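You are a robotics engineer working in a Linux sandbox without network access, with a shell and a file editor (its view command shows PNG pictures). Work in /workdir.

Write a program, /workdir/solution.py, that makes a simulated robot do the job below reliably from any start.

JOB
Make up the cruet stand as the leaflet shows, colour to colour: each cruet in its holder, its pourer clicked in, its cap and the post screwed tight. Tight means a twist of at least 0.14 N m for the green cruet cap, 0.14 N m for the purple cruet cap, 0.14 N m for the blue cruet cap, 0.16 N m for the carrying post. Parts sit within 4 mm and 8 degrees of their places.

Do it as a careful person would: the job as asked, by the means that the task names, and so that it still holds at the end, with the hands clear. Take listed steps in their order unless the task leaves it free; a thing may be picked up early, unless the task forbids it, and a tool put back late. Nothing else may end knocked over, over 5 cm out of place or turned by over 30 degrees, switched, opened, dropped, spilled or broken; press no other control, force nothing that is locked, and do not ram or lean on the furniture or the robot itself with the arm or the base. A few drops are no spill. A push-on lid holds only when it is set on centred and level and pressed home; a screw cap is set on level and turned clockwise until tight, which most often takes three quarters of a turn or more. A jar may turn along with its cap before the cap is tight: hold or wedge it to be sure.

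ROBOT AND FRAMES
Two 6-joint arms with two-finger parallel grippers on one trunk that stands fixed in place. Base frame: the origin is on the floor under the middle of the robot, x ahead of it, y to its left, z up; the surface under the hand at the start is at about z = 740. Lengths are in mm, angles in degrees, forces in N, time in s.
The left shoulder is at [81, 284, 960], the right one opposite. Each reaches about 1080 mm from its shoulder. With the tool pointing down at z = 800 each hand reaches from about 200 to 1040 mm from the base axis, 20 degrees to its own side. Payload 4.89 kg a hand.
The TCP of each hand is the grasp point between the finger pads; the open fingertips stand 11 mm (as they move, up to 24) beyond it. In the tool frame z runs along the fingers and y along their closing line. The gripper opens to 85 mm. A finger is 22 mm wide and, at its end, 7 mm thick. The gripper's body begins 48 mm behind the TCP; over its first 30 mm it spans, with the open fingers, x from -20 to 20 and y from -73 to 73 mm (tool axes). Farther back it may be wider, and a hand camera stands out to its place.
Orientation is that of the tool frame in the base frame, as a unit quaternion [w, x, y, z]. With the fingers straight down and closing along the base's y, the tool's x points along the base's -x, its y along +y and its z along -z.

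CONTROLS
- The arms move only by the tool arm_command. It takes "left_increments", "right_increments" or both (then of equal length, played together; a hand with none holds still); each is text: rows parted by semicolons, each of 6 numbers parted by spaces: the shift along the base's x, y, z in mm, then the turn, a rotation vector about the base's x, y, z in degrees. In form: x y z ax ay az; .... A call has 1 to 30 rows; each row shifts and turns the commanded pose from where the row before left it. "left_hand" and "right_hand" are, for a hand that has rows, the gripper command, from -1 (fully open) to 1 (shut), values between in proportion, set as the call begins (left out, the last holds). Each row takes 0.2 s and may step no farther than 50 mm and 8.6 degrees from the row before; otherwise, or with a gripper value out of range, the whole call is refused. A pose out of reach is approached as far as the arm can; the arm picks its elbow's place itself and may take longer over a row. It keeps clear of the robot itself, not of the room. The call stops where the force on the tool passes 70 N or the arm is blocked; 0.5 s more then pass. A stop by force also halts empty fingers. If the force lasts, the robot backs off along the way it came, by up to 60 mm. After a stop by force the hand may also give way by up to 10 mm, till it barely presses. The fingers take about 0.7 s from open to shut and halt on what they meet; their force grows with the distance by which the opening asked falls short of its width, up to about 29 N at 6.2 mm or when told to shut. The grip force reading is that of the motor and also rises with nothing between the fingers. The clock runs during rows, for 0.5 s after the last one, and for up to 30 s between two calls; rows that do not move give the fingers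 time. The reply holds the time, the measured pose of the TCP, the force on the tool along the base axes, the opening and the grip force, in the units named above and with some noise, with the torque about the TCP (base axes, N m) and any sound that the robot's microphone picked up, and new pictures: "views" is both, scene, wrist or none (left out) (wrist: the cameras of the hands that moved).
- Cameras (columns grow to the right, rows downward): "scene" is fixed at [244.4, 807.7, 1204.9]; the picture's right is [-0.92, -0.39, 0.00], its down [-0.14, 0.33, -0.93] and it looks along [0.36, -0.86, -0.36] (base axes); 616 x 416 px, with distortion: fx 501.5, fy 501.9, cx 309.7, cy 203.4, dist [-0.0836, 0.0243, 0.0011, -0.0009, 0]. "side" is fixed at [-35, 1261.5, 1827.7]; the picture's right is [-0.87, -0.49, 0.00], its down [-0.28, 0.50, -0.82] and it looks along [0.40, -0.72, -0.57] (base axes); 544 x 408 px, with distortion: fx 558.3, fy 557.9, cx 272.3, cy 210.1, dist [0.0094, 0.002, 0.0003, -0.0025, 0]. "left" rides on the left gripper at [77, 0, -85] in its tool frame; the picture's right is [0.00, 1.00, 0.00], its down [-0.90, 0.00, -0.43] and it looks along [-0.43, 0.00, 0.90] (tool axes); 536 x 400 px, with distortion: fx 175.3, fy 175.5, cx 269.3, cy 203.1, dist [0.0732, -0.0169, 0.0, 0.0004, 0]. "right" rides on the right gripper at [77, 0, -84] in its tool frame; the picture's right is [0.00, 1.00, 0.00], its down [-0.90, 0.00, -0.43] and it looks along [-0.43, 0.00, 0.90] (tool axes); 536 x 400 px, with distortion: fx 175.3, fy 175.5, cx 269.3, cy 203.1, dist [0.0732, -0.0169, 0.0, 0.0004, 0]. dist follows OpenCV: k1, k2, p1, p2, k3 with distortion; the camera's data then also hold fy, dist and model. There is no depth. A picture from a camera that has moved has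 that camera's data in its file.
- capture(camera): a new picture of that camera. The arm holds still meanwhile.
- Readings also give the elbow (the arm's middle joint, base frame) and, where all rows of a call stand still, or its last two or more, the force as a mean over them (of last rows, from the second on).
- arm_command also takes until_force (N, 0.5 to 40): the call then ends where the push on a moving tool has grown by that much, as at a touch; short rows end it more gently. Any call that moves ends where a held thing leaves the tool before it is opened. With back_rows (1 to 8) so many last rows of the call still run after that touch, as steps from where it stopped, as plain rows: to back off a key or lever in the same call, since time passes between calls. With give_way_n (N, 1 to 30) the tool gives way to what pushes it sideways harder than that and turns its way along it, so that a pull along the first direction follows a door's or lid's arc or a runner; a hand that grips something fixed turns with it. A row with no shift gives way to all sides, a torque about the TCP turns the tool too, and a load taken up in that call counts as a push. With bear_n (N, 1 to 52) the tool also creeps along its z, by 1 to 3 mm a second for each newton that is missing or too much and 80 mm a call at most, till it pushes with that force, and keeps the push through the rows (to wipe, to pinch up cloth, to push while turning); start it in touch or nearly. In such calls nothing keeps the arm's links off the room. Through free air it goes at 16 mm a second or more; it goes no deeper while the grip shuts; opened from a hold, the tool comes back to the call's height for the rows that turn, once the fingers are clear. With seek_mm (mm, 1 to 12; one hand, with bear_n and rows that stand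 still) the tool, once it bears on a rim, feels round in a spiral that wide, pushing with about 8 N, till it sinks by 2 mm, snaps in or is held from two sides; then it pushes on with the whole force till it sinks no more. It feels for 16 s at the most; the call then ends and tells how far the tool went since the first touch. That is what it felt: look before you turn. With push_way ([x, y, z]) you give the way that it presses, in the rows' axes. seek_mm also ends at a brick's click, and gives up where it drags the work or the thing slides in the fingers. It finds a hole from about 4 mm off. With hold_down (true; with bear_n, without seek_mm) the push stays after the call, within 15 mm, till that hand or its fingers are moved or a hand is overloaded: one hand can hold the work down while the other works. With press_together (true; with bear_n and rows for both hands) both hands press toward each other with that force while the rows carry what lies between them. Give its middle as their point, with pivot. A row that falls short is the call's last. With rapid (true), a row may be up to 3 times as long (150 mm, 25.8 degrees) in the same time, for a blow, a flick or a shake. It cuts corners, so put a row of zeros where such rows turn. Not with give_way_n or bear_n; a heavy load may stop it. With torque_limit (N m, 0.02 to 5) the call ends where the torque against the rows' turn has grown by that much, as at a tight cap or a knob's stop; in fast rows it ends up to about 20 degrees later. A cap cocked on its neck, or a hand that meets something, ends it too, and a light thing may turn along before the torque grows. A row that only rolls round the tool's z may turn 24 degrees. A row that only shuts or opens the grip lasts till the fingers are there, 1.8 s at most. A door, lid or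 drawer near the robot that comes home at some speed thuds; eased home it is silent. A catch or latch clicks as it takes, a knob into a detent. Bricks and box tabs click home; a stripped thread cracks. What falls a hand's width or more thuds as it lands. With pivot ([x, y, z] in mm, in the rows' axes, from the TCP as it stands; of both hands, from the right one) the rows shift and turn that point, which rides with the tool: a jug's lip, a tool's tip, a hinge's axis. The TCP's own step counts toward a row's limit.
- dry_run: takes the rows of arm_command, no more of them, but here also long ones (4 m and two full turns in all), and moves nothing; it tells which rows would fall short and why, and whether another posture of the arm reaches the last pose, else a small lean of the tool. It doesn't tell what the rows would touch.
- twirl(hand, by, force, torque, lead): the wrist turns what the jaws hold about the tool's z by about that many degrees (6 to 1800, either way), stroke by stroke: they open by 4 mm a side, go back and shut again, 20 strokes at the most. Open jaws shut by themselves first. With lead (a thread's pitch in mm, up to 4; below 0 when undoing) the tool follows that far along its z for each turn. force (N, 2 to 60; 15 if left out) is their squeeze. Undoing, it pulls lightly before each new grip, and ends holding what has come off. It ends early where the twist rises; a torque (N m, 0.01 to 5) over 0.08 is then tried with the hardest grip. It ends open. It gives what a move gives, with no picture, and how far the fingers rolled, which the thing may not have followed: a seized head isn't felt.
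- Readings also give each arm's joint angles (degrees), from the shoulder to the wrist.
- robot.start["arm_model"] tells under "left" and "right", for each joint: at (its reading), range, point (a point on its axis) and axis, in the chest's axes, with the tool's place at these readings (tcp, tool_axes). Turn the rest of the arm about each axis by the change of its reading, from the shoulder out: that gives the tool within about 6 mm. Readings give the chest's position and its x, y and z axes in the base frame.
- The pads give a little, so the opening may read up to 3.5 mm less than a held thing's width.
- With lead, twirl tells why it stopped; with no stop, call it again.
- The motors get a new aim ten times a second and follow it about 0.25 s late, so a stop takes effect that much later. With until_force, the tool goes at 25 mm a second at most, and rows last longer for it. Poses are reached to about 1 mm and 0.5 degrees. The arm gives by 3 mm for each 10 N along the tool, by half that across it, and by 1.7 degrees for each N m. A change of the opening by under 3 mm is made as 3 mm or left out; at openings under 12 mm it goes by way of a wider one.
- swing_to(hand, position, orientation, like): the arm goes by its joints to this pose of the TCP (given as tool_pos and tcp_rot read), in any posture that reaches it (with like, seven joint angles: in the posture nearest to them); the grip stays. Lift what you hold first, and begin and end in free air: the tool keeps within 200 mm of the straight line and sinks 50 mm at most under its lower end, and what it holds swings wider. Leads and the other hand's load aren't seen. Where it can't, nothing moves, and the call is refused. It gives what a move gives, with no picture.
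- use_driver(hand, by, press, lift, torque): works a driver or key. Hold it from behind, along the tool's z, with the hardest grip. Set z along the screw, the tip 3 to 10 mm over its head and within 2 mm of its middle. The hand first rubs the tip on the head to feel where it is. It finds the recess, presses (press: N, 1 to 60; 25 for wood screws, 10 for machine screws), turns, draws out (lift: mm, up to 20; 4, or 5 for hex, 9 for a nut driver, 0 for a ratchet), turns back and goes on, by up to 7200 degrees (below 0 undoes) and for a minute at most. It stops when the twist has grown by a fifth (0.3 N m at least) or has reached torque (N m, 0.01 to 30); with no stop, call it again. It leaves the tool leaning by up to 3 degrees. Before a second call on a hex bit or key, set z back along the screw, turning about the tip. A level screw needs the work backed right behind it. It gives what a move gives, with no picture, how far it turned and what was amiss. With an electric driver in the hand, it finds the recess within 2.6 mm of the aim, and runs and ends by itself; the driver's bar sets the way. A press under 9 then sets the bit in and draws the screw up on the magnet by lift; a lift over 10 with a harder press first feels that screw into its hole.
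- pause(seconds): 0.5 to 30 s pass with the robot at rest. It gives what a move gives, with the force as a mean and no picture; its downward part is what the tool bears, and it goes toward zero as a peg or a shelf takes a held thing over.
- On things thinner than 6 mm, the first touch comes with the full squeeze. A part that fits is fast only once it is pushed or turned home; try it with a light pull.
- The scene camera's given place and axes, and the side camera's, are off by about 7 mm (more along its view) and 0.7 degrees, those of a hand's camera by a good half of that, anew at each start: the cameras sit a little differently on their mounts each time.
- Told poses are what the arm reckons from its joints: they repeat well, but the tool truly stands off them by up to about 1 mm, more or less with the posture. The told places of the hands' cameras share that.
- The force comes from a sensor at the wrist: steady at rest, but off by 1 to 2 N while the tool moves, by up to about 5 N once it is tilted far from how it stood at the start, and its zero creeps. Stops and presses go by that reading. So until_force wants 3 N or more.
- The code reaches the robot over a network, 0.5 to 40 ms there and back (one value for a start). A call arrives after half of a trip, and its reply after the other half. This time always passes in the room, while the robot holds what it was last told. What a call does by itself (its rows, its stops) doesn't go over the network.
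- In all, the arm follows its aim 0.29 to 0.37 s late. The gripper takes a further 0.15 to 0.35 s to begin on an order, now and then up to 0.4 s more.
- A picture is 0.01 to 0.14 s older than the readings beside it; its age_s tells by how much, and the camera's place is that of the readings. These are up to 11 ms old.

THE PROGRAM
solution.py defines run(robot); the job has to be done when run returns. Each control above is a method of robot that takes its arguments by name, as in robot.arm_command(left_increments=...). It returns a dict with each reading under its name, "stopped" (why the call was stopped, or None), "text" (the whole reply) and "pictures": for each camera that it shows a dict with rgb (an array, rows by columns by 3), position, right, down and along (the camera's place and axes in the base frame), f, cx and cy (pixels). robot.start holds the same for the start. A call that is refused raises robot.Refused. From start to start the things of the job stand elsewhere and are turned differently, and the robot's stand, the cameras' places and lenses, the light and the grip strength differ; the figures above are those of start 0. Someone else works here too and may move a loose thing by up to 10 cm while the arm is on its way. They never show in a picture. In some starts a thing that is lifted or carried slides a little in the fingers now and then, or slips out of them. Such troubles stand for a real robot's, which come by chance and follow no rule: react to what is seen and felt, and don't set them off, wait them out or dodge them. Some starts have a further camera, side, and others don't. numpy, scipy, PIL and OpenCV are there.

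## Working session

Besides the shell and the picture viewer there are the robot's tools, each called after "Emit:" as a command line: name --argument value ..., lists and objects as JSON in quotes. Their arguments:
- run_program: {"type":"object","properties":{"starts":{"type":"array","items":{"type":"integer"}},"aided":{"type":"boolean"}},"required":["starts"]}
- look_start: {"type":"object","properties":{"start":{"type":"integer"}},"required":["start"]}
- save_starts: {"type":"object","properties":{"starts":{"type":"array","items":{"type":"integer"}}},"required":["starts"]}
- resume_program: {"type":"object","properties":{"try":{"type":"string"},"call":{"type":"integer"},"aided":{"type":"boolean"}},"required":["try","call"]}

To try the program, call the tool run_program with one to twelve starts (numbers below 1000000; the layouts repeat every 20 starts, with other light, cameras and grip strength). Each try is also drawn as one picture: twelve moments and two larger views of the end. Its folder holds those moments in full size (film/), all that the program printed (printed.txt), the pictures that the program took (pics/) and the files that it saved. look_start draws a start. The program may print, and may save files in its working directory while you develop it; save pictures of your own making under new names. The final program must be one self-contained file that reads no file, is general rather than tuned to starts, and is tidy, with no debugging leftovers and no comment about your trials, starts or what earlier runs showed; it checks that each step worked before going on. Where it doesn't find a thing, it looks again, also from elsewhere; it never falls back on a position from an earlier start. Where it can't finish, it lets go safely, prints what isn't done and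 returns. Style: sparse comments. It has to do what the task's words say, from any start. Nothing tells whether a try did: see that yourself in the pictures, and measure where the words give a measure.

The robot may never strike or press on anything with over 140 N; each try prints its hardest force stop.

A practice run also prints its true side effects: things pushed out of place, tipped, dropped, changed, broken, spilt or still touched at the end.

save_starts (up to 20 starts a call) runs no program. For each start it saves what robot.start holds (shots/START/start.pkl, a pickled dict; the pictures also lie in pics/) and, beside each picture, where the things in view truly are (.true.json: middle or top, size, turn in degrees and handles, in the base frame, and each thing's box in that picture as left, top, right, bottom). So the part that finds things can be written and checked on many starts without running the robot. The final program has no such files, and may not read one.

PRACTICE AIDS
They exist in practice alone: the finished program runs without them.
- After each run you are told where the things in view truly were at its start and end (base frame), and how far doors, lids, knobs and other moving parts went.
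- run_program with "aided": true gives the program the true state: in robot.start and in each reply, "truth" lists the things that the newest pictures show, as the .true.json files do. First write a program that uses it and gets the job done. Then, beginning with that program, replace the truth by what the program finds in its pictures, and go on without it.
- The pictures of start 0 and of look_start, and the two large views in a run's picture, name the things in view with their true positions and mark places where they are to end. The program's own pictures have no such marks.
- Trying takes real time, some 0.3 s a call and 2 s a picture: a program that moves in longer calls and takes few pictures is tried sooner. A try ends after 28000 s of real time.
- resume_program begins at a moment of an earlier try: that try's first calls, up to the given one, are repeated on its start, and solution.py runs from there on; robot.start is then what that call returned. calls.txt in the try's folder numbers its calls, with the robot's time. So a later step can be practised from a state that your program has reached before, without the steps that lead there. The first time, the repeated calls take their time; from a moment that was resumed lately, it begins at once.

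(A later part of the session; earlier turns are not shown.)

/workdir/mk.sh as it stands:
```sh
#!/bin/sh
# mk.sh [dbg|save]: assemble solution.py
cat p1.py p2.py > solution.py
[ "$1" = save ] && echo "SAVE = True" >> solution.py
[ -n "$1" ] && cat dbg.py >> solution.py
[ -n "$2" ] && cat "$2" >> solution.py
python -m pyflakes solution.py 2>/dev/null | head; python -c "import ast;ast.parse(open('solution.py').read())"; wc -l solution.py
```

```bash
cd /workdir && cat dbg.py
```

```text
# ======== development hooks
import pickle as _pk, time as _tm, traceback as _tb, os as _os
np.set_printoptions(precision=1, suppress=True, linewidth=200)
_T = {}; _N = [0]; _S = dict(t=0, job=None, save=SAVE if 'SAVE' in globals() else False)
_NAMES = {'blue cruet': 'vinegar cruet', 'green cruet': 'light soy cruet', 'purple cruet': 'dark soy cruet', 'stand': 'cruet stand', 'post': 'carrying post'}
def _tn(n): return _NAMES.get(n, n.replace(' cap', ' cruet cap'))
_LOG = open('log.txt', 'w'); _CALLS = open('calls.pkl', 'wb')
def _p(*a):
    print('%6.1f' % _S['t'], *a, file=_LOG, flush=True)
def _err(t):
    r = _T.get(_tn(t.name))
    if r is None or t.pos is None: return '?'
    return '%s tilt %d/%d' % (t.middle - r['centre'], t.lean, r['tilt'])
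class _Rob:
    def __init__(s, r): s._r = r; s.start = r.start; s.Refused = r.Refused; s.n = 0
    def __getattr__(s, k):
        f = getattr(s._r, k)
        def g(**a):
            rep = f(**a); s.n += 1; _S['t'] = rep.get('time_s', _S['t']); _S['n'] = s.n
            for t in rep.get('truth') or []:
                o = _T.get(t['name']); held = [_tn(x.load.name) for x in _S['job'].arms if x.load]
                if o and t['name'] not in held and (length(np.subtract(o['centre'], t['centre'])) > 4 or abs(o['tilt'] - t['tilt']) > 3): _p('   TRUTH', t['name'], o['centre'], '->', t['centre'], t['tilt'])
                _T[t['name']] = t
            for l in rep['text'].splitlines():
                if l.startswith('heard'): _p('   ', l)
            if rep.get('stopped') and 'as much as was asked' not in rep['stopped']: _p('    stopped:', rep['stopped'][:150])
            if k != 'capture': _pk.dump((s.n, k, a, {x: y for x, y in rep.items() if x not in ('pictures', 'truth', 'text')}, {x.side: (x.aim, x.yaw, x.tilt) for x in _S['job'].arms}), _CALLS); _CALLS.flush()
            if k == 'capture': _S['pic'] = dict(rep['pictures'][a['camera']], truth=rep.get('truth'))
            return rep
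        return g
def _wrap(cls, name, after=None, before=None):
    f = getattr(cls, name)
    def g(self, *a, **k):
        if before: before(self, *a, **k)
        r = f(self, *a, **k)
        if after: after(r, self, *a, **k)
        return r
    setattr(cls, name, g)
def _look(shot, arm):
    _N[0] += 1; shot.n = _N[0]
    if _S['save']:
        d = _S['pic']; d['hand'] = (arm.pos, arm.rot, float(arm.opening)); d['cam'] = (arm.camera.white, arm.camera.error); d['side'] = arm.side
        d['world'] = {t.name: (t.pos, t.rot) for t in [_S['job'].stand, *_S['job'].parts, *_S['job'].trays]}; d['load'] = arm.load and arm.load.name
        d['rgb'] = cv2.imencode('.png', d['rgb'])[1]; _pk.dump(d, open('s%03d.pkl' % _N[0], 'wb'))
_wrap(Arm, 'look', _look)
_fit0, _search0 = fit, search
def fit(things, shots, others, give, *a, **k):
    m0, r0 = things[0].middle, things[0].rot; q = _fit0(things, shots, others, give, *a, **k)
    if not _S.get('in'):
        ax = k.get('axes', np.eye(3))
        _p('      fit%s' % ('-held' if 'axes' in k else ''), things[0].name, [s.n for s in shots], 'q %.2f' % q, 'moved', (things[0].middle - m0) @ ax, 'rot', Rotation.from_matrix(things[0].rot @ r0.T).as_rotvec(degrees=True) @ ax, 'err', _err(things[0]))
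    return q
def search(thing, template, others):
    _S['in'] = 1; t0 = _tm.process_time(); r = _search0(thing, template, others); _S['in'] = 0
    alt = [x for x in r if length(x[1].middle - r[0][1].middle) > 8 or x[1].rot[:, 2] @ r[0][1].rot[:, 2] < 0.9]
    _p('    search', thing.name, [s.n for s in template.shots], 'q %.2f alt %.2f' % (r[0][0], alt[0][0] if alt else 0) if r else 'none', 'err', _err(r[0][1]) if r else '', 'cpu %.1f' % (_tm.process_time() - t0))
    return r
_wrap(Job, 'mount', before=lambda j, p: _p('MOUNT', p.name, 'call', _S.get('n')))
_wrap(Job, 'take', lambda r, j, a, p, *_: _p('  took', p.name, a.side, 'yaw %.0f tilt %.0f w %.1f' % (a.yaw, a.tilt, a.opening), 'load', a.load_pos, 'call', _S['n']))
def report(t): _p('TROUBLE', t, 'call', _S['n']); print(t)
_wrap(Job, 'twist', lambda r, j, a, p: _p('  twist %.2f' % r, a.pos))
_wrap(Job, 'aim', lambda r, j, a, p: _p('  aim', r[0], 'yaw %.0f tilt %.0f' % r[1:], 'load err', _err(p), 'base err', _err(p.base)))
_wrap(Job, 'click', lambda r, j, a, p: _p('  clicked at %.0f N' % _S.pop('fmax', 0)), lambda *a: _S.pop('fmax', 0))
_wrap(Arm, 'feel', lambda r, a, pos, f, *_: (r or f < 8) and _p('  feel', r, 'at', a.pos, 'from goal', a.pos - pos, 'F', a.force))
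_wrap(Arm, 'twirl', lambda r, a, **k: _p('  twirl', a.pos, 'yaw %.0f' % a.yaw, [l[:60] for l in r.splitlines() if 'rolled' in l]))
_wrap(Arm, 'read', lambda r, a, rep: _S.update(fmax=max(_S.get('fmax', 0), length(a.force))))
_wrap(Arm, 'follow', lambda r, a, poses, *x, **k: r and length(a.pos - a.aim) > 2.5 and length(a.force) < 6 and _p('    off', a.pos - a.aim, 'at', a.pos))
_wrap(Job, '__init__', lambda r, j, rob: _S.update(job=j))
_run0 = run
def run(robot):
    try: _run0(_Rob(robot))
    finally: _p('END cpu %.0f' % _tm.process_time())
```

```bash
cd /workdir && sed -n 1,340p p2.py
```

```text
# ---------------------------------------------------------------- the arms

def attitude(yaw, tilt=0):
    """Fingers down, then leant forward by tilt and turned by yaw."""
    return turn(yaw) @ spin([0, -tilt, 0]) @ np.diag([-1.0, 1.0, -1.0])


class Arm:
    def __init__(self, robot, side):
        self.robot, self.side, self.inward = robot, side, 1 if side == "right" else -1
        self.model = model = {key: np.array(value) for key, value in robot.start["arm_model"][side].items()}
        points, axes = model["point"], model["axis"]
        self.shoulder = points[0] + robot.start["chest position"]
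        self.span = length(points[3] - points[1]) + length(points[4] - points[3]) - 7
        self.side_offset = (points[5] - points[0]) @ axes[1]
        self.wrist_offset = abs((model["tcp"] - points[5]) @ axes[5])
        self.tool_length = length(np.cross(model["tcp"] - points[5], axes[5]))
        self.camera, self.load, self.sounds = None, None, ""
        self.read(robot.start)
        self.first_yaw = bearing(self.rot[:, 1]) - 90
        self.accept()

    def read(self, reply):
        self.pos, quaternion, self.force, self.moment, self.opening, self.joints = (
            np.array(reply[f"{self.side}_{name}"], float)
            for name in ("tool_pos", "tcp_rot", "force", "moment", "gripper_width", "joint angles"))
        self.rot = Rotation.from_quat(np.roll(quaternion, -1)).as_matrix()
        self.sounds += " ".join(line for line in reply["text"].splitlines() if line.startswith("heard"))
        if self.load:
            self.load.pos, self.load.rot = self.pos + self.rot @ self.load_pos, self.rot @ self.load_rot
        return reply

    def accept(self):
        """Take the measured pose as the commanded one."""
        wound = self.first_yaw + (self.joints - self.model["at"]) @ self.model["axis"][:, 2]
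        self.yaw = wound + wrap(bearing(self.rot[:, 1]) - 90 - wound)
        ahead, _, up = self.rot[:, 2] @ turn(self.yaw)
        self.aim, self.aim_rot, self.tilt = self.pos, self.rot, bearing([-up, ahead])

    def ceiling(self, pos, rot):
        """The greatest height that the TCP reaches above pos."""
        out = length((pos - self.tool_length * rot[:, 2] - self.shoulder)[:2])
        out = np.sqrt(max(out ** 2 - self.side_offset ** 2, 0)) - self.wrist_offset
        spare = self.span ** 2 - out ** 2
        return self.shoulder[2] + self.tool_length * rot[2, 2] + np.sign(spare) * np.sqrt(abs(spare))

    def play(self, rows, opening=None, **options):
        """Runs the rows; False if a force stopped them."""
        if opening is not None:
            options[self.side + "_hand"] = float(np.clip(1 - opening / 42.5, -1, 1))
        for first in range(0, len(rows), 30):
            options[self.side + "_increments"] = ";".join(
                " ".join(f"{value:.3f}" for value in row) for row in rows[first:first + 30])
            stopped = self.read(self.robot.arm_command(**options))["stopped"]
            if stopped:
                self.accept()
            if self.load and self.opening < self.load_width - 6:
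                lost, self.load = self.load, None
                lost.fall()
                raise Trouble(f"the {lost.name} left the fingers")
            if stopped:
                return False
        return True

    def follow(self, poses, step=35, opening=None, **options):
        rows = []
        for pos, yaw, tilt in poses:
            count = int(max(length(pos - self.aim) / step, np.hypot(yaw - self.yaw, tilt - self.tilt) / 7)) + 1
            for share in np.arange(1, count + 1) / count:
                rot = attitude(self.yaw + (yaw - self.yaw) * share, self.tilt + (tilt - self.tilt) * share)
                rows.append(np.r_[(pos - self.aim) / count,
                                  Rotation.from_matrix(rot @ self.aim_rot.T).as_rotvec(degrees=True)])
                self.aim_rot = rot
            self.aim, self.yaw, self.tilt = np.array(pos, float), yaw, tilt
        return self.play(rows + [np.zeros(6)], opening, **options)

    def move(self, poses, step=35, opening=None):
        """A move through free air, checked at its end."""
        for _ in range(3):
            if not self.follow(poses, step, opening):
                raise Trouble(f"the {self.side} arm was stopped on its way")
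            poses = poses[-1:]
            if length(self.pos - poses[0][0]) < 2.5:
                return
            self.wait()
            self.accept()
        if length(self.pos - poses[0][0]) > 6:
            raise Trouble(f"the {self.side} arm did not arrive")

    def shift(self, pos, step=35, opening=None):
        self.move([(pos, self.yaw, self.tilt)], step, opening)

    def feel(self, pos, force, step=3):
        """Go toward pos until a touch; True if there was one."""
        return not self.follow([(pos, self.yaw, self.tilt)], step, until_force=force)

    def lower(self, pos):
        """Go down gently, in case something has been put in the way."""
        if length(pos - self.aim) > 1 and self.feel(pos, 8, 10):
            raise Trouble(f"the {self.side} hand met something on its way down")

    def wait(self):
        self.play([np.zeros(6)] * 3)

    def grip(self, opening):
        self.load = None
        self.play([np.zeros(6)], opening)

    def hold(self, thing):
        self.load, self.load_width = thing, float(self.opening)
        self.load_pos, self.load_rot = (thing.pos - self.pos) @ self.rot, self.rot.T @ thing.rot

    def twirl(self, **options):
        reply = self.read(self.robot.twirl(hand=self.side, **options))
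        self.accept()
        return reply["text"]

    def look(self):
        picture = self.robot.capture(camera=self.side)["pictures"][self.side]
        self.camera = self.camera or Camera(picture["rgb"])
        hand = [box @ self.rot.T + self.pos for box in hand_boxes(self.opening)[:-1]]
        return Shot(picture, self.camera, hand, self.load)

    def boxes(self, rot, opening=None):
        """The hand and its load about the TCP, in base axes."""
        boxes = hand_boxes(self.opening if opening is None else opening)
        if self.load:
            boxes += [box @ self.load_rot.T + self.load_pos for box in self.load.shape.boxes]
        return np.array(boxes) @ rot.T


# ---------------------------------------------------------------- the job

class Part(Thing):
    """A thing to be fitted at seat, a point in the frame of its base."""

    def __init__(self, name, shape, base, seat, depth, grip, waist, yaw=0, proud=0.0, pitch=0.0):
        super().__init__(name, shape)
        self.base, self.seat, self.yaw, self.pitch = base, np.array(seat, float), yaw, pitch
        self.depth = depth  # how far it goes in past the rim of its seat
        self.proud = proud  # how far it then stands above its seat until pressed or screwed home
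        self.grip = grip  # height of the TCP on it when it stands
        self.waist = waist  # where along its axis it is taken when it lies
        self.fast = False

    @property
    def place(self):
        return self.base.world(self.seat)

    def fall(self):
        """Look for it next on what was under it."""
        self.pos = self.place if length((self.pos - self.place)[:2]) < 8 else np.r_[self.pos[:2], TABLE + 2]


class Job:
    MARGIN = 12
    MOST_TILT = 55
    TORQUE = 0.22

    def __init__(self, robot):
        self.arms = [Arm(robot, "left"), Arm(robot, "right")]
        self.stand = Thing("stand", stand_shape())
        self.trays = [Thing("orange tray", tray_shape("orange")), Thing("cream tray", tray_shape("cream"))]
        self.stand_seen_by = None
        self.cruets, self.pourers, self.caps, self.mounted = [], [], [], []
        for colour, yaw in HOLDER_BEARINGS.items():
            holder = turn(yaw) @ [HOLDER_RADIUS, 0, STAND_DECK]
            cruet = Part(f"{colour} cruet", cruet_shape(colour), self.stand, holder,
                         depth=19, grip=78, waist=55, yaw=yaw)
            pourer = Part(f"{colour} pourer", pourer_shape(colour), cruet, 104 * UP,
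                          depth=9, grip=34, waist=13.2, proud=1)
            cap = Part(f"{colour} cap", cap_shape(colour), pourer, -5.7 * UP,
                       depth=17, grip=40, waist=22, proud=5.4, pitch=3)
            self.cruets.append(cruet)
            self.pourers.append(pourer)
            self.caps.append(cap)
        self.post = Part("post", post_shape(), self.stand, STAND_DECK * UP,
                         depth=15, grip=182, waist=168, proud=5.3, pitch=1.3)
        self.parts = [*self.cruets, self.post, *self.caps, *self.pourers]

    def others(self, *but):
        """All things whose place is known, apart from those given and those in a hand."""
        but += tuple(arm.load for arm in self.arms)
        return [thing for thing in (self.stand, *self.parts, *self.trays) if thing.pos is not None and thing not in but]

    def obstacles(self, *but):
        return np.vstack([np.empty((0, 3))] + [thing.world(thing.shape.cloud) for thing in self.others(*but)])

    # ------------------------------------------------------------ getting about

    def floor(self, arm, cloud, pos, yaw, tilt, opening):
        """The least height at which the hand and its load clear all that is under them."""
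        boxes = arm.boxes(attitude(0, tilt), opening)
        low, high = boxes.min(1)[:, None] - self.MARGIN, boxes.max(1)[:, None] + self.MARGIN
        points = (cloud - pos * [1, 1, 0]) @ turn(yaw)
        points = points[(np.abs(points[:, :2]) < np.abs(boxes[..., :2]).max() + self.MARGIN).all(1)]
        under = ((points[:, :2] > low[..., :2]) & (points[:, :2] < high[..., :2])).all(2)
        return (np.where(under, points[:, 2], 0).max(1, initial=TABLE + 20) - low[:, 0, 2]).max()

    def travel(self, arm, goal, yaw=0, tilt=0, opening=None):
        """Go round or over everything to the goal, or to the lowest clear place above it."""
        cloud, start, goal = self.obstacles(), arm.aim, np.array(goal, float)
        widest = max(arm.opening, opening or 0)
        distance = length((goal - start)[:2])
        count = int(max(distance / 16, np.hypot(yaw - arm.yaw, tilt - arm.tilt) / 6.5)) + 2
        shares = np.linspace(0, 1, count)
        yaws, tilts = arm.yaw + (yaw - arm.yaw) * shares, arm.tilt + (tilt - arm.tilt) * shares
        routes = []
        for bow in (0, 0.2, -0.2, 0.4, -0.4) if arm.load and distance > 100 else (0,):
            way = start + np.outer(shares, goal - start) + np.outer(bow * np.sin(np.pi * shares), np.cross(UP, goal - start))
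            floors = np.array([self.floor(arm, cloud, *pose, widest) for pose in zip(way, yaws, tilts)])
            ceilings = np.array([arm.ceiling(p, attitude(y, t)) for p, y, t in zip(way, yaws, tilts)])
            needed = np.array([floors[max(i - 2, 0):i + 3].max() for i in range(count)])
            needed = np.maximum(needed, way[:, 2] if arm.load else max(start[2], goal[2]))
            needed = np.minimum(np.maximum.accumulate(needed), np.maximum.accumulate(needed[::-1])[::-1])
            way[:, 2] = np.minimum(needed, ceilings)
            short = max((floors - ceilings).max(), 0)
            routes.append((20 * short + way[:, 2].max() + abs(bow) * distance / 3, short, way, floors[-1]))
        _, short, way, lowest = min(routes, key=lambda route: route[0])
        if short > self.MARGIN / 2:
            raise Trouble(f"no clear way within reach of the {arm.side} arm")
        if way[0, 2] > start[2] + 5:
            arm.shift(way[0], 25)
        poses = list(zip(way, yaws, tilts))
        arm.move(poses[1:] if arm.load else poses[2:-1:2] + poses[-1:], opening=opening)
        if way[-1, 2] > max(goal[2], lowest) + 3:
            arm.lower(np.r_[goal[:2], max(goal[2], lowest)])

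    def park(self, arm):
        spot = np.array([430, -380 * arm.inward, TABLE + 310])
        if length(arm.pos - spot) > 20:
            self.travel(arm, spot)

    def arm_for(self, part):
        """The arm that best reaches both the part and its seat; the other one is sent aside."""
        def ease(arm):
            reach = min(arm.ceiling(part.middle, attitude(0)), arm.ceiling(part.place, attitude(0)) + 100, TABLE + 340)
            return reach - arm.inward * part.middle[1] / 20
        worse, better = sorted(self.arms, key=ease)
        self.park(worse)
        return better

    # ------------------------------------------------------------ finding things

    def spot(self, thing, template, least):
        found = search(thing, template, self.others(thing))
        if not found or found[0][0] < least:
            return False
        self.relocate(thing, found[0][1])
        return True

    def relocate(self, thing, to):
        """Give a thing a new pose, and with it all that is mounted on it."""
        rot = to.rot @ thing.rot.T
        for part in self.mounted:
            if part.base is thing:
                moved = copy(part)
                moved.pos, moved.rot = to.pos + rot @ (part.pos - thing.pos), rot @ part.rot
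                self.relocate(part, moved)
        thing.pos, thing.rot = to.pos, to.rot

    def refit(self, thing, shots, give, reaches=(5, 3, 2)):
        """A copy of the thing fitted anew near where it is thought to be, and the quality of that fit."""
        body = [thing, *self.mounted] if thing is self.stand else [thing]
        guesses = [copy(member) for member in body]
        return guesses[0], fit(guesses, shots, self.others(*body), give, reaches)

    def refine(self, thing, shots, give, least=0.38):
        """Correct a thing's pose; False if the pictures don't show it there."""
        guess, quality = self.refit(thing, shots, give)
        if quality > least:
            self.relocate(thing, guess)
        return quality > least

    def stayed(self, thing, shots, slack=4):
        """Whether the pictures show the thing where it is thought to be."""
        guess, quality = self.refit(thing, shots, (2, 2, 0, 0, 0, bool(thing.shape.period)), (3, 2))
        return quality > 0.35 and length(guess.pos - thing.pos) < slack

    def survey(self, things, round_=0, shots=()):
        """Look over the whole table with both hands, from other places in each round, for the things."""
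        shots = list(shots)
        views = [((500, 260, 320, 0, 15), (560, 130, 290, 0, 10)), ((600, 330, 270, 0, 0), (640, 60, 270, 0, 0)),
                 ((460, 380, 250, 30, 10), (420, 100, 250, 0, 20)), ((720, 300, 270, 60, 0), (700, 100, 270, -60, 0))]
        for arm, other in (self.arms, self.arms[::-1]) if not shots else ():
            self.park(other)
            for x, y, z, yaw, tilt in views[round_ % len(views)]:
                self.travel(arm, [x, -y * arm.inward, TABLE + z], yaw * arm.inward, tilt, 70)
                shots.append(arm.look())
        template = Template(shots, (620, 0), (340, 600), 4)
        for thing in things:
            self.spot(thing, template, 0.35)
        return shots

    def find(self, thing):
        for round_ in range(4):
            if thing.pos is None:
                self.survey([thing], round_)
        if thing.pos is None:
            raise Trouble(f"the {thing.name} is nowhere to be seen")

    def peer(self, arm, thing, opening=None):
        """Two close pictures of a thing, one aslant and one from above it."""
        top = np.r_[thing.middle[:2], thing.world(thing.shape.cloud)[:, 2].max()]
        shots = []
        for offset, tilt in (([-15, -50 * np.sign(top[1] - self.stand.pos[1]), 55], 20), ([0, 0, 45], 0)):
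            self.travel(arm, top + offset, 0, tilt, opening)
            shots.append(arm.look())
        return shots

    def locate(self, part):
        """Go to a part and measure it closely; returns the arm and its pictures."""
        misses = 0
        for _ in range(7):
            self.find(part)
            arm, expected = self.arm_for(part), part.middle
            shots = self.peer(arm, part, min(part.shape.width + 24, 70))
            template = Template(shots, expected, (150, 150), 2.5)
            if not self.spot(part, template, 0.5):
                misses += 1
                if misses % 2 == 0:
                    part.pos = None
            elif length(part.middle - expected) < 25:
                for other in self.others(part, self.stand, *self.mounted):
                    give = (2, 2, other.shape.loose, 0, 0, bool(other.shape.period))
                    if gap([expected], other.boxes) < 130 and not self.refine(other, shots, give, 0.3):
                        self.spot(other, template, 0.7 if other.shape.loose else 0.45)
                return arm, shots
        raise Trouble(f"the {part.name} can't be made out")

    def measure_stand(self, arm):
        """Measure the stand anew, looking for it if it has been moved."""
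        for offsets in (((-60, 50), (-40, -50)), ((-130, 60), (-130, -60)), ((-30, 110), (-30, -110))):
            shots = []
            for offset in offsets:
                self.travel(arm, self.stand.pos + [*offset, 215])
                shots.append(arm.look())
            if (self.refine(self.stand, shots, (3, 3, 0, 0, 0, 2))
```

```bash
cd /workdir && sed -n 340,680p p2.py
```

```text
            if (self.refine(self.stand, shots, (3, 3, 0, 0, 0, 2))
                    or self.spot(self.stand, Template(shots, self.stand.pos, (150, 150), 3), 0.35)):
                self.stand_seen_by = arm
                return
        raise Trouble("the stand can't be made out")

    def calibrate(self):
        """Find everything, and learn on the stand how each hand's camera really sits."""
        shots = self.survey([self.stand, *self.cruets, self.post])
        self.find(self.stand)
        for arm, other in (self.arms[::-1], self.arms):
            self.park(other)
            for _ in range(3):
                views = []
                for out, height, yaw, tilt in ((0, 250, 0, 0), (20, 150, 75, 0), (20, 150, -75, 0), (-70, 140, 0, 25)):
                    self.travel(arm, self.stand.pos + turn(yaw) @ [out, 0, height], yaw, tilt, 85)
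                    views.append(arm.look())
                arm.camera.error, guess = np.zeros(6), copy(self.stand)
                fit([guess], views, [], (10, 10, 3, 0, 0, 5), (8, 5, 3, 2, 2), camera=arm.camera)
                if all(fit([copy(guess)], [view], [], np.zeros(6), (2,)) > 0.4 for view in views):
                    self.relocate(self.stand, guess)
                    self.stand_seen_by = arm
                    shots += [views[0], views[3]]
                    break
                arm.camera.error = np.zeros(6)
                self.measure_stand(arm)
            else:
                raise Trouble(f"the {arm.side} camera could not be calibrated")
        self.survey([*self.parts, *self.trays], shots=shots)

    # ------------------------------------------------------------ taking and putting down

    def grasps(self, part, slant=0):
        """Ways to take a part: TCP, yaw, tilt, the width between the pads, and how much it is liked."""
        shape, waist = part.shape, part.at(part.waist)
        if part.lean < 45:
            yaws = bearing(part.rot[:, 0]) + np.arange(0, 360, 90) if shape.period else np.arange(-90, 91, 15)
            return [(part.at(part.grip), yaw, 0, shape.width, -abs(yaw) / 40) for yaw in wrap(yaws) if abs(yaw) < 135]
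        grasps, bite = [], min(shape.width / 2 - (7 if slant else 3.5), 10)
        for skew in [180] if slant else range(0, 360, 15 if shape.stubby else 180):
            yaw = wrap(bearing(part.rot[:, 2]) + skew)
            sideways, across, along = attitude(yaw, slant).T
            extent = (part.world(shape.cloud) - waist) @ across if skew % 180 else np.array([-1, 1]) * shape.width / 2
            width = np.ptp(extent)
            pos = waist + (extent.min() + width / 2) * across + (bite - fingertip(width)) * along
            liking = -abs(yaw) / 60 - 2 * bool(skew % 180) - 3 * bool(skew % 90)
            grasps += [(pos + slide * sideways, yaw, slant, width, liking - abs(slide) / 4)
                       for slide in ([0] if slant else [0, -4, 4, -7, 7]) if abs(yaw) < 135]
        return grasps

    def clearest(self, part, grasps):
        """The grasp, and the spare opening, that leave the closing fingers most room."""
        cloud = self.obstacles(part)
        cloud = cloud[np.linalg.norm(cloud - part.middle, axis=1) < 260]

        def merit(choice):
            (pos, yaw, tilt, width, liking), spare = choice
            boxes = hand_boxes(width + spare)
            boxes[0][[0, 1, 4, 5], 1] = -width / 2
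            room = gap((cloud - pos) @ attitude(yaw, tilt), boxes)
            return 2 * min(room, 4) + min(room, 9) / 3 + liking + spare / 4
        return max(((grasp, spare) for grasp in grasps for spare in (8, 13, 20)), key=merit)

    def take(self, arm, part, shots, grasps):
        (pos, yaw, tilt, width, _), spare = self.clearest(part, grasps)
        along = attitude(yaw, tilt)[:, 2]
        above = pos + along * (part.world(part.shape.cloud)[:, 2].max() + 40 - pos[2]) / along[2]
        self.travel(arm, above, yaw, tilt, width + spare)
        if not self.stayed(part, [arm.look()]):
            raise Trouble(f"the {part.name} is no longer where it was")
        arm.lower(above)
        if arm.feel(pos, 4, 5):
            if length(arm.pos - pos) > 5:
                raise Trouble(f"the fingers met something at the {part.name}")
            arm.shift(arm.pos + 1.5 * UP)
        shot = arm.look()
        if not self.stayed(part, [shot]):
            raise Trouble(f"the {part.name} is no longer where it was")
        self.refine(part, shots + [shot], (1, 1, 1, 0, 0, 0))
        arm.grip(0)
        if not part.shape.width - 3.5 < arm.opening < width + 3.5:
            arm.grip(width + spare)
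            raise Trouble(f"the fingers did not close on the {part.name}")
        across = arm.rot[:, 1]
        part.pos = part.pos - across * ((part.middle - arm.pos) @ across)
        arm.hold(part)
        arm.load_rot = attitude(yaw, tilt).T @ part.rot
        arm.load_bias = np.zeros(3)
        arm.load_bias = self.sight_load(arm, arm.look(), (1, 1, 2, 0, 0, 0), (3, 2))[1]

    def sight_load(self, arm, shot, give, reaches):
        """How well the load fits the picture, and its shift in the tool frame and its attitude there."""
        part, shot = arm.load, copy(shot)
        guess, shot.load = copy(part), []
        guess.pos = part.pos + arm.rot @ arm.load_bias
        quality = fit([guess], [shot], [], give, reaches, axes=arm.rot)
        return quality, (guess.at(part.waist) - part.at(part.waist)) @ arm.rot - arm.load_bias, guess.rot

    def check_load(self, arm, shot):
        """See whether the load has slid or swung in the fingers, and allow for that."""
        part = arm.load
        slide = np.r_[np.abs(arm.rot[2]).round(1) * 5, 0, 0, 0]
        sights = [self.sight_load(arm, shot, give, reaches) for give, reaches in
                  ((slide, (3, 2)), (slide, (8, 5, 3, 2)), ((3, 0, 5, 0, 6, 0), (8, 5, 3, 2)))]
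        quality, shift, rot = sights[np.argmax([sight[0] - 0.12 * rank for rank, sight in enumerate(sights)])]
        if quality > 0.4:
            part.pos, part.rot = part.at(part.waist) + arm.rot @ shift - part.waist * rot[:, 2], rot
            arm.hold(part)

    def setting(self, arm, place, yaws):
        """The hand's pose that stands its load on the place, at the best of the yaws."""
        tilt, cloud = bearing(-arm.load_rot[[2, 0], 2]), self.obstacles()
        if abs(tilt) > self.MOST_TILT:
            raise Trouble(f"the {arm.load.name} hangs askew")

        def pose(yaw):
            return place - attitude(yaw, tilt) @ arm.load_pos, yaw, tilt

        def merit(yaw):
            hand = np.array(hand_boxes(arm.opening + 14)) @ attitude(yaw, tilt).T + pose(yaw)[0]
            return min(gap(cloud, hand), 12) - abs(yaw) / 30 - abs(yaw - arm.yaw) / 60
        return pose(max((yaw for yaw in yaws if abs(yaw) <= 135), key=merit))

    def free_spot(self, arm):
        """A place on the table before the stand with room for a leaning hand on either side."""
        cloud = self.obstacles()
        wish = np.array([max(self.stand.pos[0] - 210, 410), -150 * arm.inward, self.stand.pos[2]])
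        spots = [wish + [x, y, 0] for x in (0, -30, -60, 30) for y in (0, 40, -40, 90, 140) if wish[0] + x > 395]
        room = block((-45, 45), (-130, 130), (-5, 200))
        return max(spots, key=lambda spot: min(gap(cloud, room + spot), 25) - length(spot - wish) / 10)

    def set_down(self, arm, pos, yaw, tilt):
        """Lower the load to the table with the TCP at pos, let go and draw back."""
        part = arm.load
        self.travel(arm, pos, yaw, tilt)
        arm.lower(pos + 8 * UP)
        if not arm.feel(pos - 30 * UP, 3, 2):
            raise Trouble(f"the {part.name} met no table")
        arm.grip(arm.opening + 16)
        arm.shift(arm.pos - 45 * arm.rot[:, 2], 12)

    def put_aside(self, arm, swivel=0):
        """Put the load on a free spot as it hangs, but turned by swivel."""
        part, rot = arm.load, attitude(arm.yaw + swivel, arm.tilt)
        points = (part.shape.cloud @ arm.load_rot.T + arm.load_pos) @ rot.T
        waist = rot @ (arm.load_pos + arm.load_rot[:, 2] * part.waist)
        self.set_down(arm, self.free_spot(arm) - [*waist[:2], points[:, 2].min()], arm.yaw + swivel, arm.tilt)

    def stand_up(self, arm, part, shots):
        """One step toward standing a fallen part up: lay it out on a free spot, or from there swing it upright."""
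        yaw = 90 * arm.inward
        askew = wrap(yaw + 180 - bearing(part.rot[:, 2]))
        pos, part.pos = part.pos, None
        spot, part.pos = self.free_spot(arm), pos
        if abs(askew) > 30 or length((part.at(part.waist) - spot)[:2]) > 45:
            def winding(grasp):
                return min(abs(wrap(grasp[1] + askew)), 180)
            self.take(arm, part, shots, [(*grasp[:4], grasp[4] - 6 * (winding(grasp) > 135)) for grasp in self.grasps(part)])
            self.put_aside(arm, np.clip(wrap(arm.yaw + askew), -135, 135) - arm.yaw)
        else:
            self.take(arm, part, shots, self.grasps(part, 40))
            arm.shift(arm.aim + (part.waist + 25) * UP, 15)
            self.check_load(arm, arm.look())
            self.set_down(arm, *self.setting(arm, spot, [yaw]))

    def free_hands(self):
        """Draw back from whatever the hands were at, and put down what they hold."""
        for arm in self.arms:
            for _ in range(3):
                try:
                    if arm.pos[2] < TABLE + 240:
                        arm.follow([(arm.aim - 25 * arm.rot[:, 2] + 5 * UP, arm.yaw, arm.tilt)], 8)
                    if arm.load:
                        self.put_aside(arm)
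                    break
                except Trouble as trouble:
                    report(trouble)
            else:
                raise Trouble(f"the {arm.side} hand could not be freed")

    # ------------------------------------------------------------ fitting

    def aim(self, arm, part):
        """Bring the part over its seat, measure both, and return the hand's pose with the part resting on it."""
        def target():
            holder = bearing(part.base.rot[:, 0]) + part.yaw
            yaws = wrap(holder + np.arange(0, 360, 90)) if part.shape.period else [arm.yaw, *range(-90, 91, 30)]
            return self.setting(arm, part.place + part.proud * UP, yaws)

        for attempt in range(4):
            if attempt > 1 or self.stand_seen_by is not arm:
                self.measure_stand(arm)
            pos, yaw, tilt = target()
            self.travel(arm, pos, yaw, tilt)
            shot = arm.look()
            self.check_load(arm, shot)
            better = target()
            if not self.stayed(self.stand, [shot], 3):
                self.stand_seen_by = None
            elif length(better[0] - pos) < 6 and np.hypot(better[1] - yaw, better[2] - tilt) < 4:
                return better
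        raise Trouble(f"the {part.name} could not be brought over its seat")

    def insert(self, arm, part):
        """Lower the part into its seat; if it lands on the rim, feel round for the way in."""
        for radius, count in ((0, 1), (2.2, 6), (4.4, 8)):
            pos, yaw, tilt = self.aim(arm, part)
            height = arm.aim[2]
            for angle in np.linspace(0, 360, count, endpoint=False):
                goal = pos + turn(angle) @ [radius, 0, 0]
                arm.move([(np.r_[goal[:2], height - 5], yaw, tilt)], 5)
                drift = (arm.pos - arm.aim) * [1, 1, 0]
                if not arm.feel(goal - drift - 16 * UP, 11):
                    raise Trouble(f"the {part.name} met no seat")
                if arm.pos[2] - goal[2] < part.depth / 2:
                    return
                arm.shift(np.r_[arm.pos[:2], height - 5], 8)
        raise Trouble(f"the {part.name} does not go in")

    def click(self, arm, part):
        """Press a pourer home, with the fingertips on its collar."""
        collar = np.r_[part.pos[:2], part.place[2] + part.proud + 17.5 + fingertip(14)]
        arm.grip(40)
        arm.move([(np.r_[arm.pos[:2], collar[2] + 18], arm.yaw, 0)], 10)
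        arm.shift(collar + 16 * UP, 10, opening=14)
        unloaded = arm.force[2]
        if not arm.feel(collar - 8 * UP, 4) or abs(arm.pos[2] - collar[2]) > 5:
            raise Trouble(f"the {part.name} is not in the neck")
        for _ in range(15):
            if "snap" in arm.sounds or arm.force[2] - unloaded > 50:
                break
            arm.follow([(arm.aim - 3 * UP, arm.yaw, 0)])
        clicked = "snap" in arm.sounds or arm.force[2] - unloaded > 50
        arm.shift(np.r_[arm.aim[:2], collar[2] + 20], 8)
        if not clicked:
            raise Trouble(f"the {part.name} did not click")

    def screw(self, arm, part):
        """Turn a cap or the post down until it is tight, then measure its twist."""
        home = part.place + part.grip * UP
        if abs(arm.tilt) > 2 or length(arm.pos - home - part.proud * UP) > 3:
            arm.grip(part.shape.width + 16)
            arm.move([(home + part.proud * UP, arm.yaw, 0)], 8)
        arm.load, turns, start = None, 0, arm.pos[2]
        while turns < part.proud / part.pitch + 2:
            turns += 1
            if "rose to the torque" in arm.twirl(by=360, force=15, torque=self.TORQUE, lead=part.pitch):
                if start - arm.pos[2] > part.proud - 2.5 and self.twist(arm, part) > self.TORQUE - 0.03:
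                    return
        part.pos = home + (arm.pos[2] - start + part.proud - part.grip) * UP
        arm.twirl(by=-360 * min(turns, 5), force=15, lead=-part.pitch)
        arm.grip(part.shape.width + 16)
        raise Trouble(f"the {part.name} did not screw down")

    def twist(self, arm, part):
        """The twist that a screwed part stands, in N m."""
        arm.grip(0)
        arm.wait()
        rest, twist = arm.moment[2], 0
        for _ in range(20):
            arm.follow([(arm.aim, arm.yaw - 1, 0)])
            twist = arm.moment[2] - rest
            if twist > self.TORQUE - 0.03:
                break
        arm.grip(part.shape.width + 16)
        return twist

    def confirm(self, arm, part):
        """See that the part sits on its seat."""
        part.pos, part.rot = part.place, part.base.rot @ turn(part.yaw)
        shots = self.peer(arm, part)
        seen = self.refine(part, shots, (2, 2, 3, 0, 0, 3 * bool(part.shape.period)))
        if not seen or length(part.pos - part.place) > 4:
            self.measure_stand(arm)
            raise Trouble(f"the {part.name} is not seen on its seat")
        part.pos[2] = part.place[2]

    def advance(self, part):
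        """Take the next step with a part; True once it is mounted."""
        arm, shots = self.locate(part)
        if part.lean > 45:
            self.stand_up(arm, part, shots)
            return False
        if not part.fast or length(part.pos - part.place) > 8:
            self.take(arm, part, shots, self.grasps(part))
            arm.sounds = ""
            self.insert(arm, part)
            if part.pitch:
                self.screw(arm, part)
            elif part.proud:
                self.click(arm, part)
            else:
                arm.grip(part.shape.width + 15)
            part.fast = bool(part.proud)
        self.confirm(arm, part)
        return True

    def mount(self, part):
        for _ in range(12):
            try:
                if self.advance(part):
                    self.mounted.append(part)
                    return
            except Trouble as trouble:
                report(trouble)
                self.free_hands()

    def assemble(self):
        self.calibrate()
        for cruet in sorted(self.cruets, key=lambda part: self.arms[0].ceiling(part.place, attitude(0))):
            self.mount(cruet)
        for part in [*sorted(self.pourers, key=lambda part: part.lean), *self.caps, self.post]:
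            if part.base in (self.stand, *self.mounted):
                self.mount(part)


def report(trouble):
    print(f"Trouble: {trouble}.")


def run(robot):
    job = Job(robot)
    try:
        job.assemble()
    except (Trouble, robot.Refused) as trouble:
        print(f"Giving up: {trouble}")
    for arm in job.arms:
        try:
            if arm.load:
                job.put_aside(arm)
            job.park(arm)
        except (Trouble, robot.Refused) as trouble:
            print(trouble)
    missing = [part.name for part in job.parts if part not in job.mounted]
    print("Not done: " + ", ".join(missing) if missing else "The cruet stand is made up.")
```

```bash
cd /workdir && ./mk.sh save
```

```text
1216 solution.py
```

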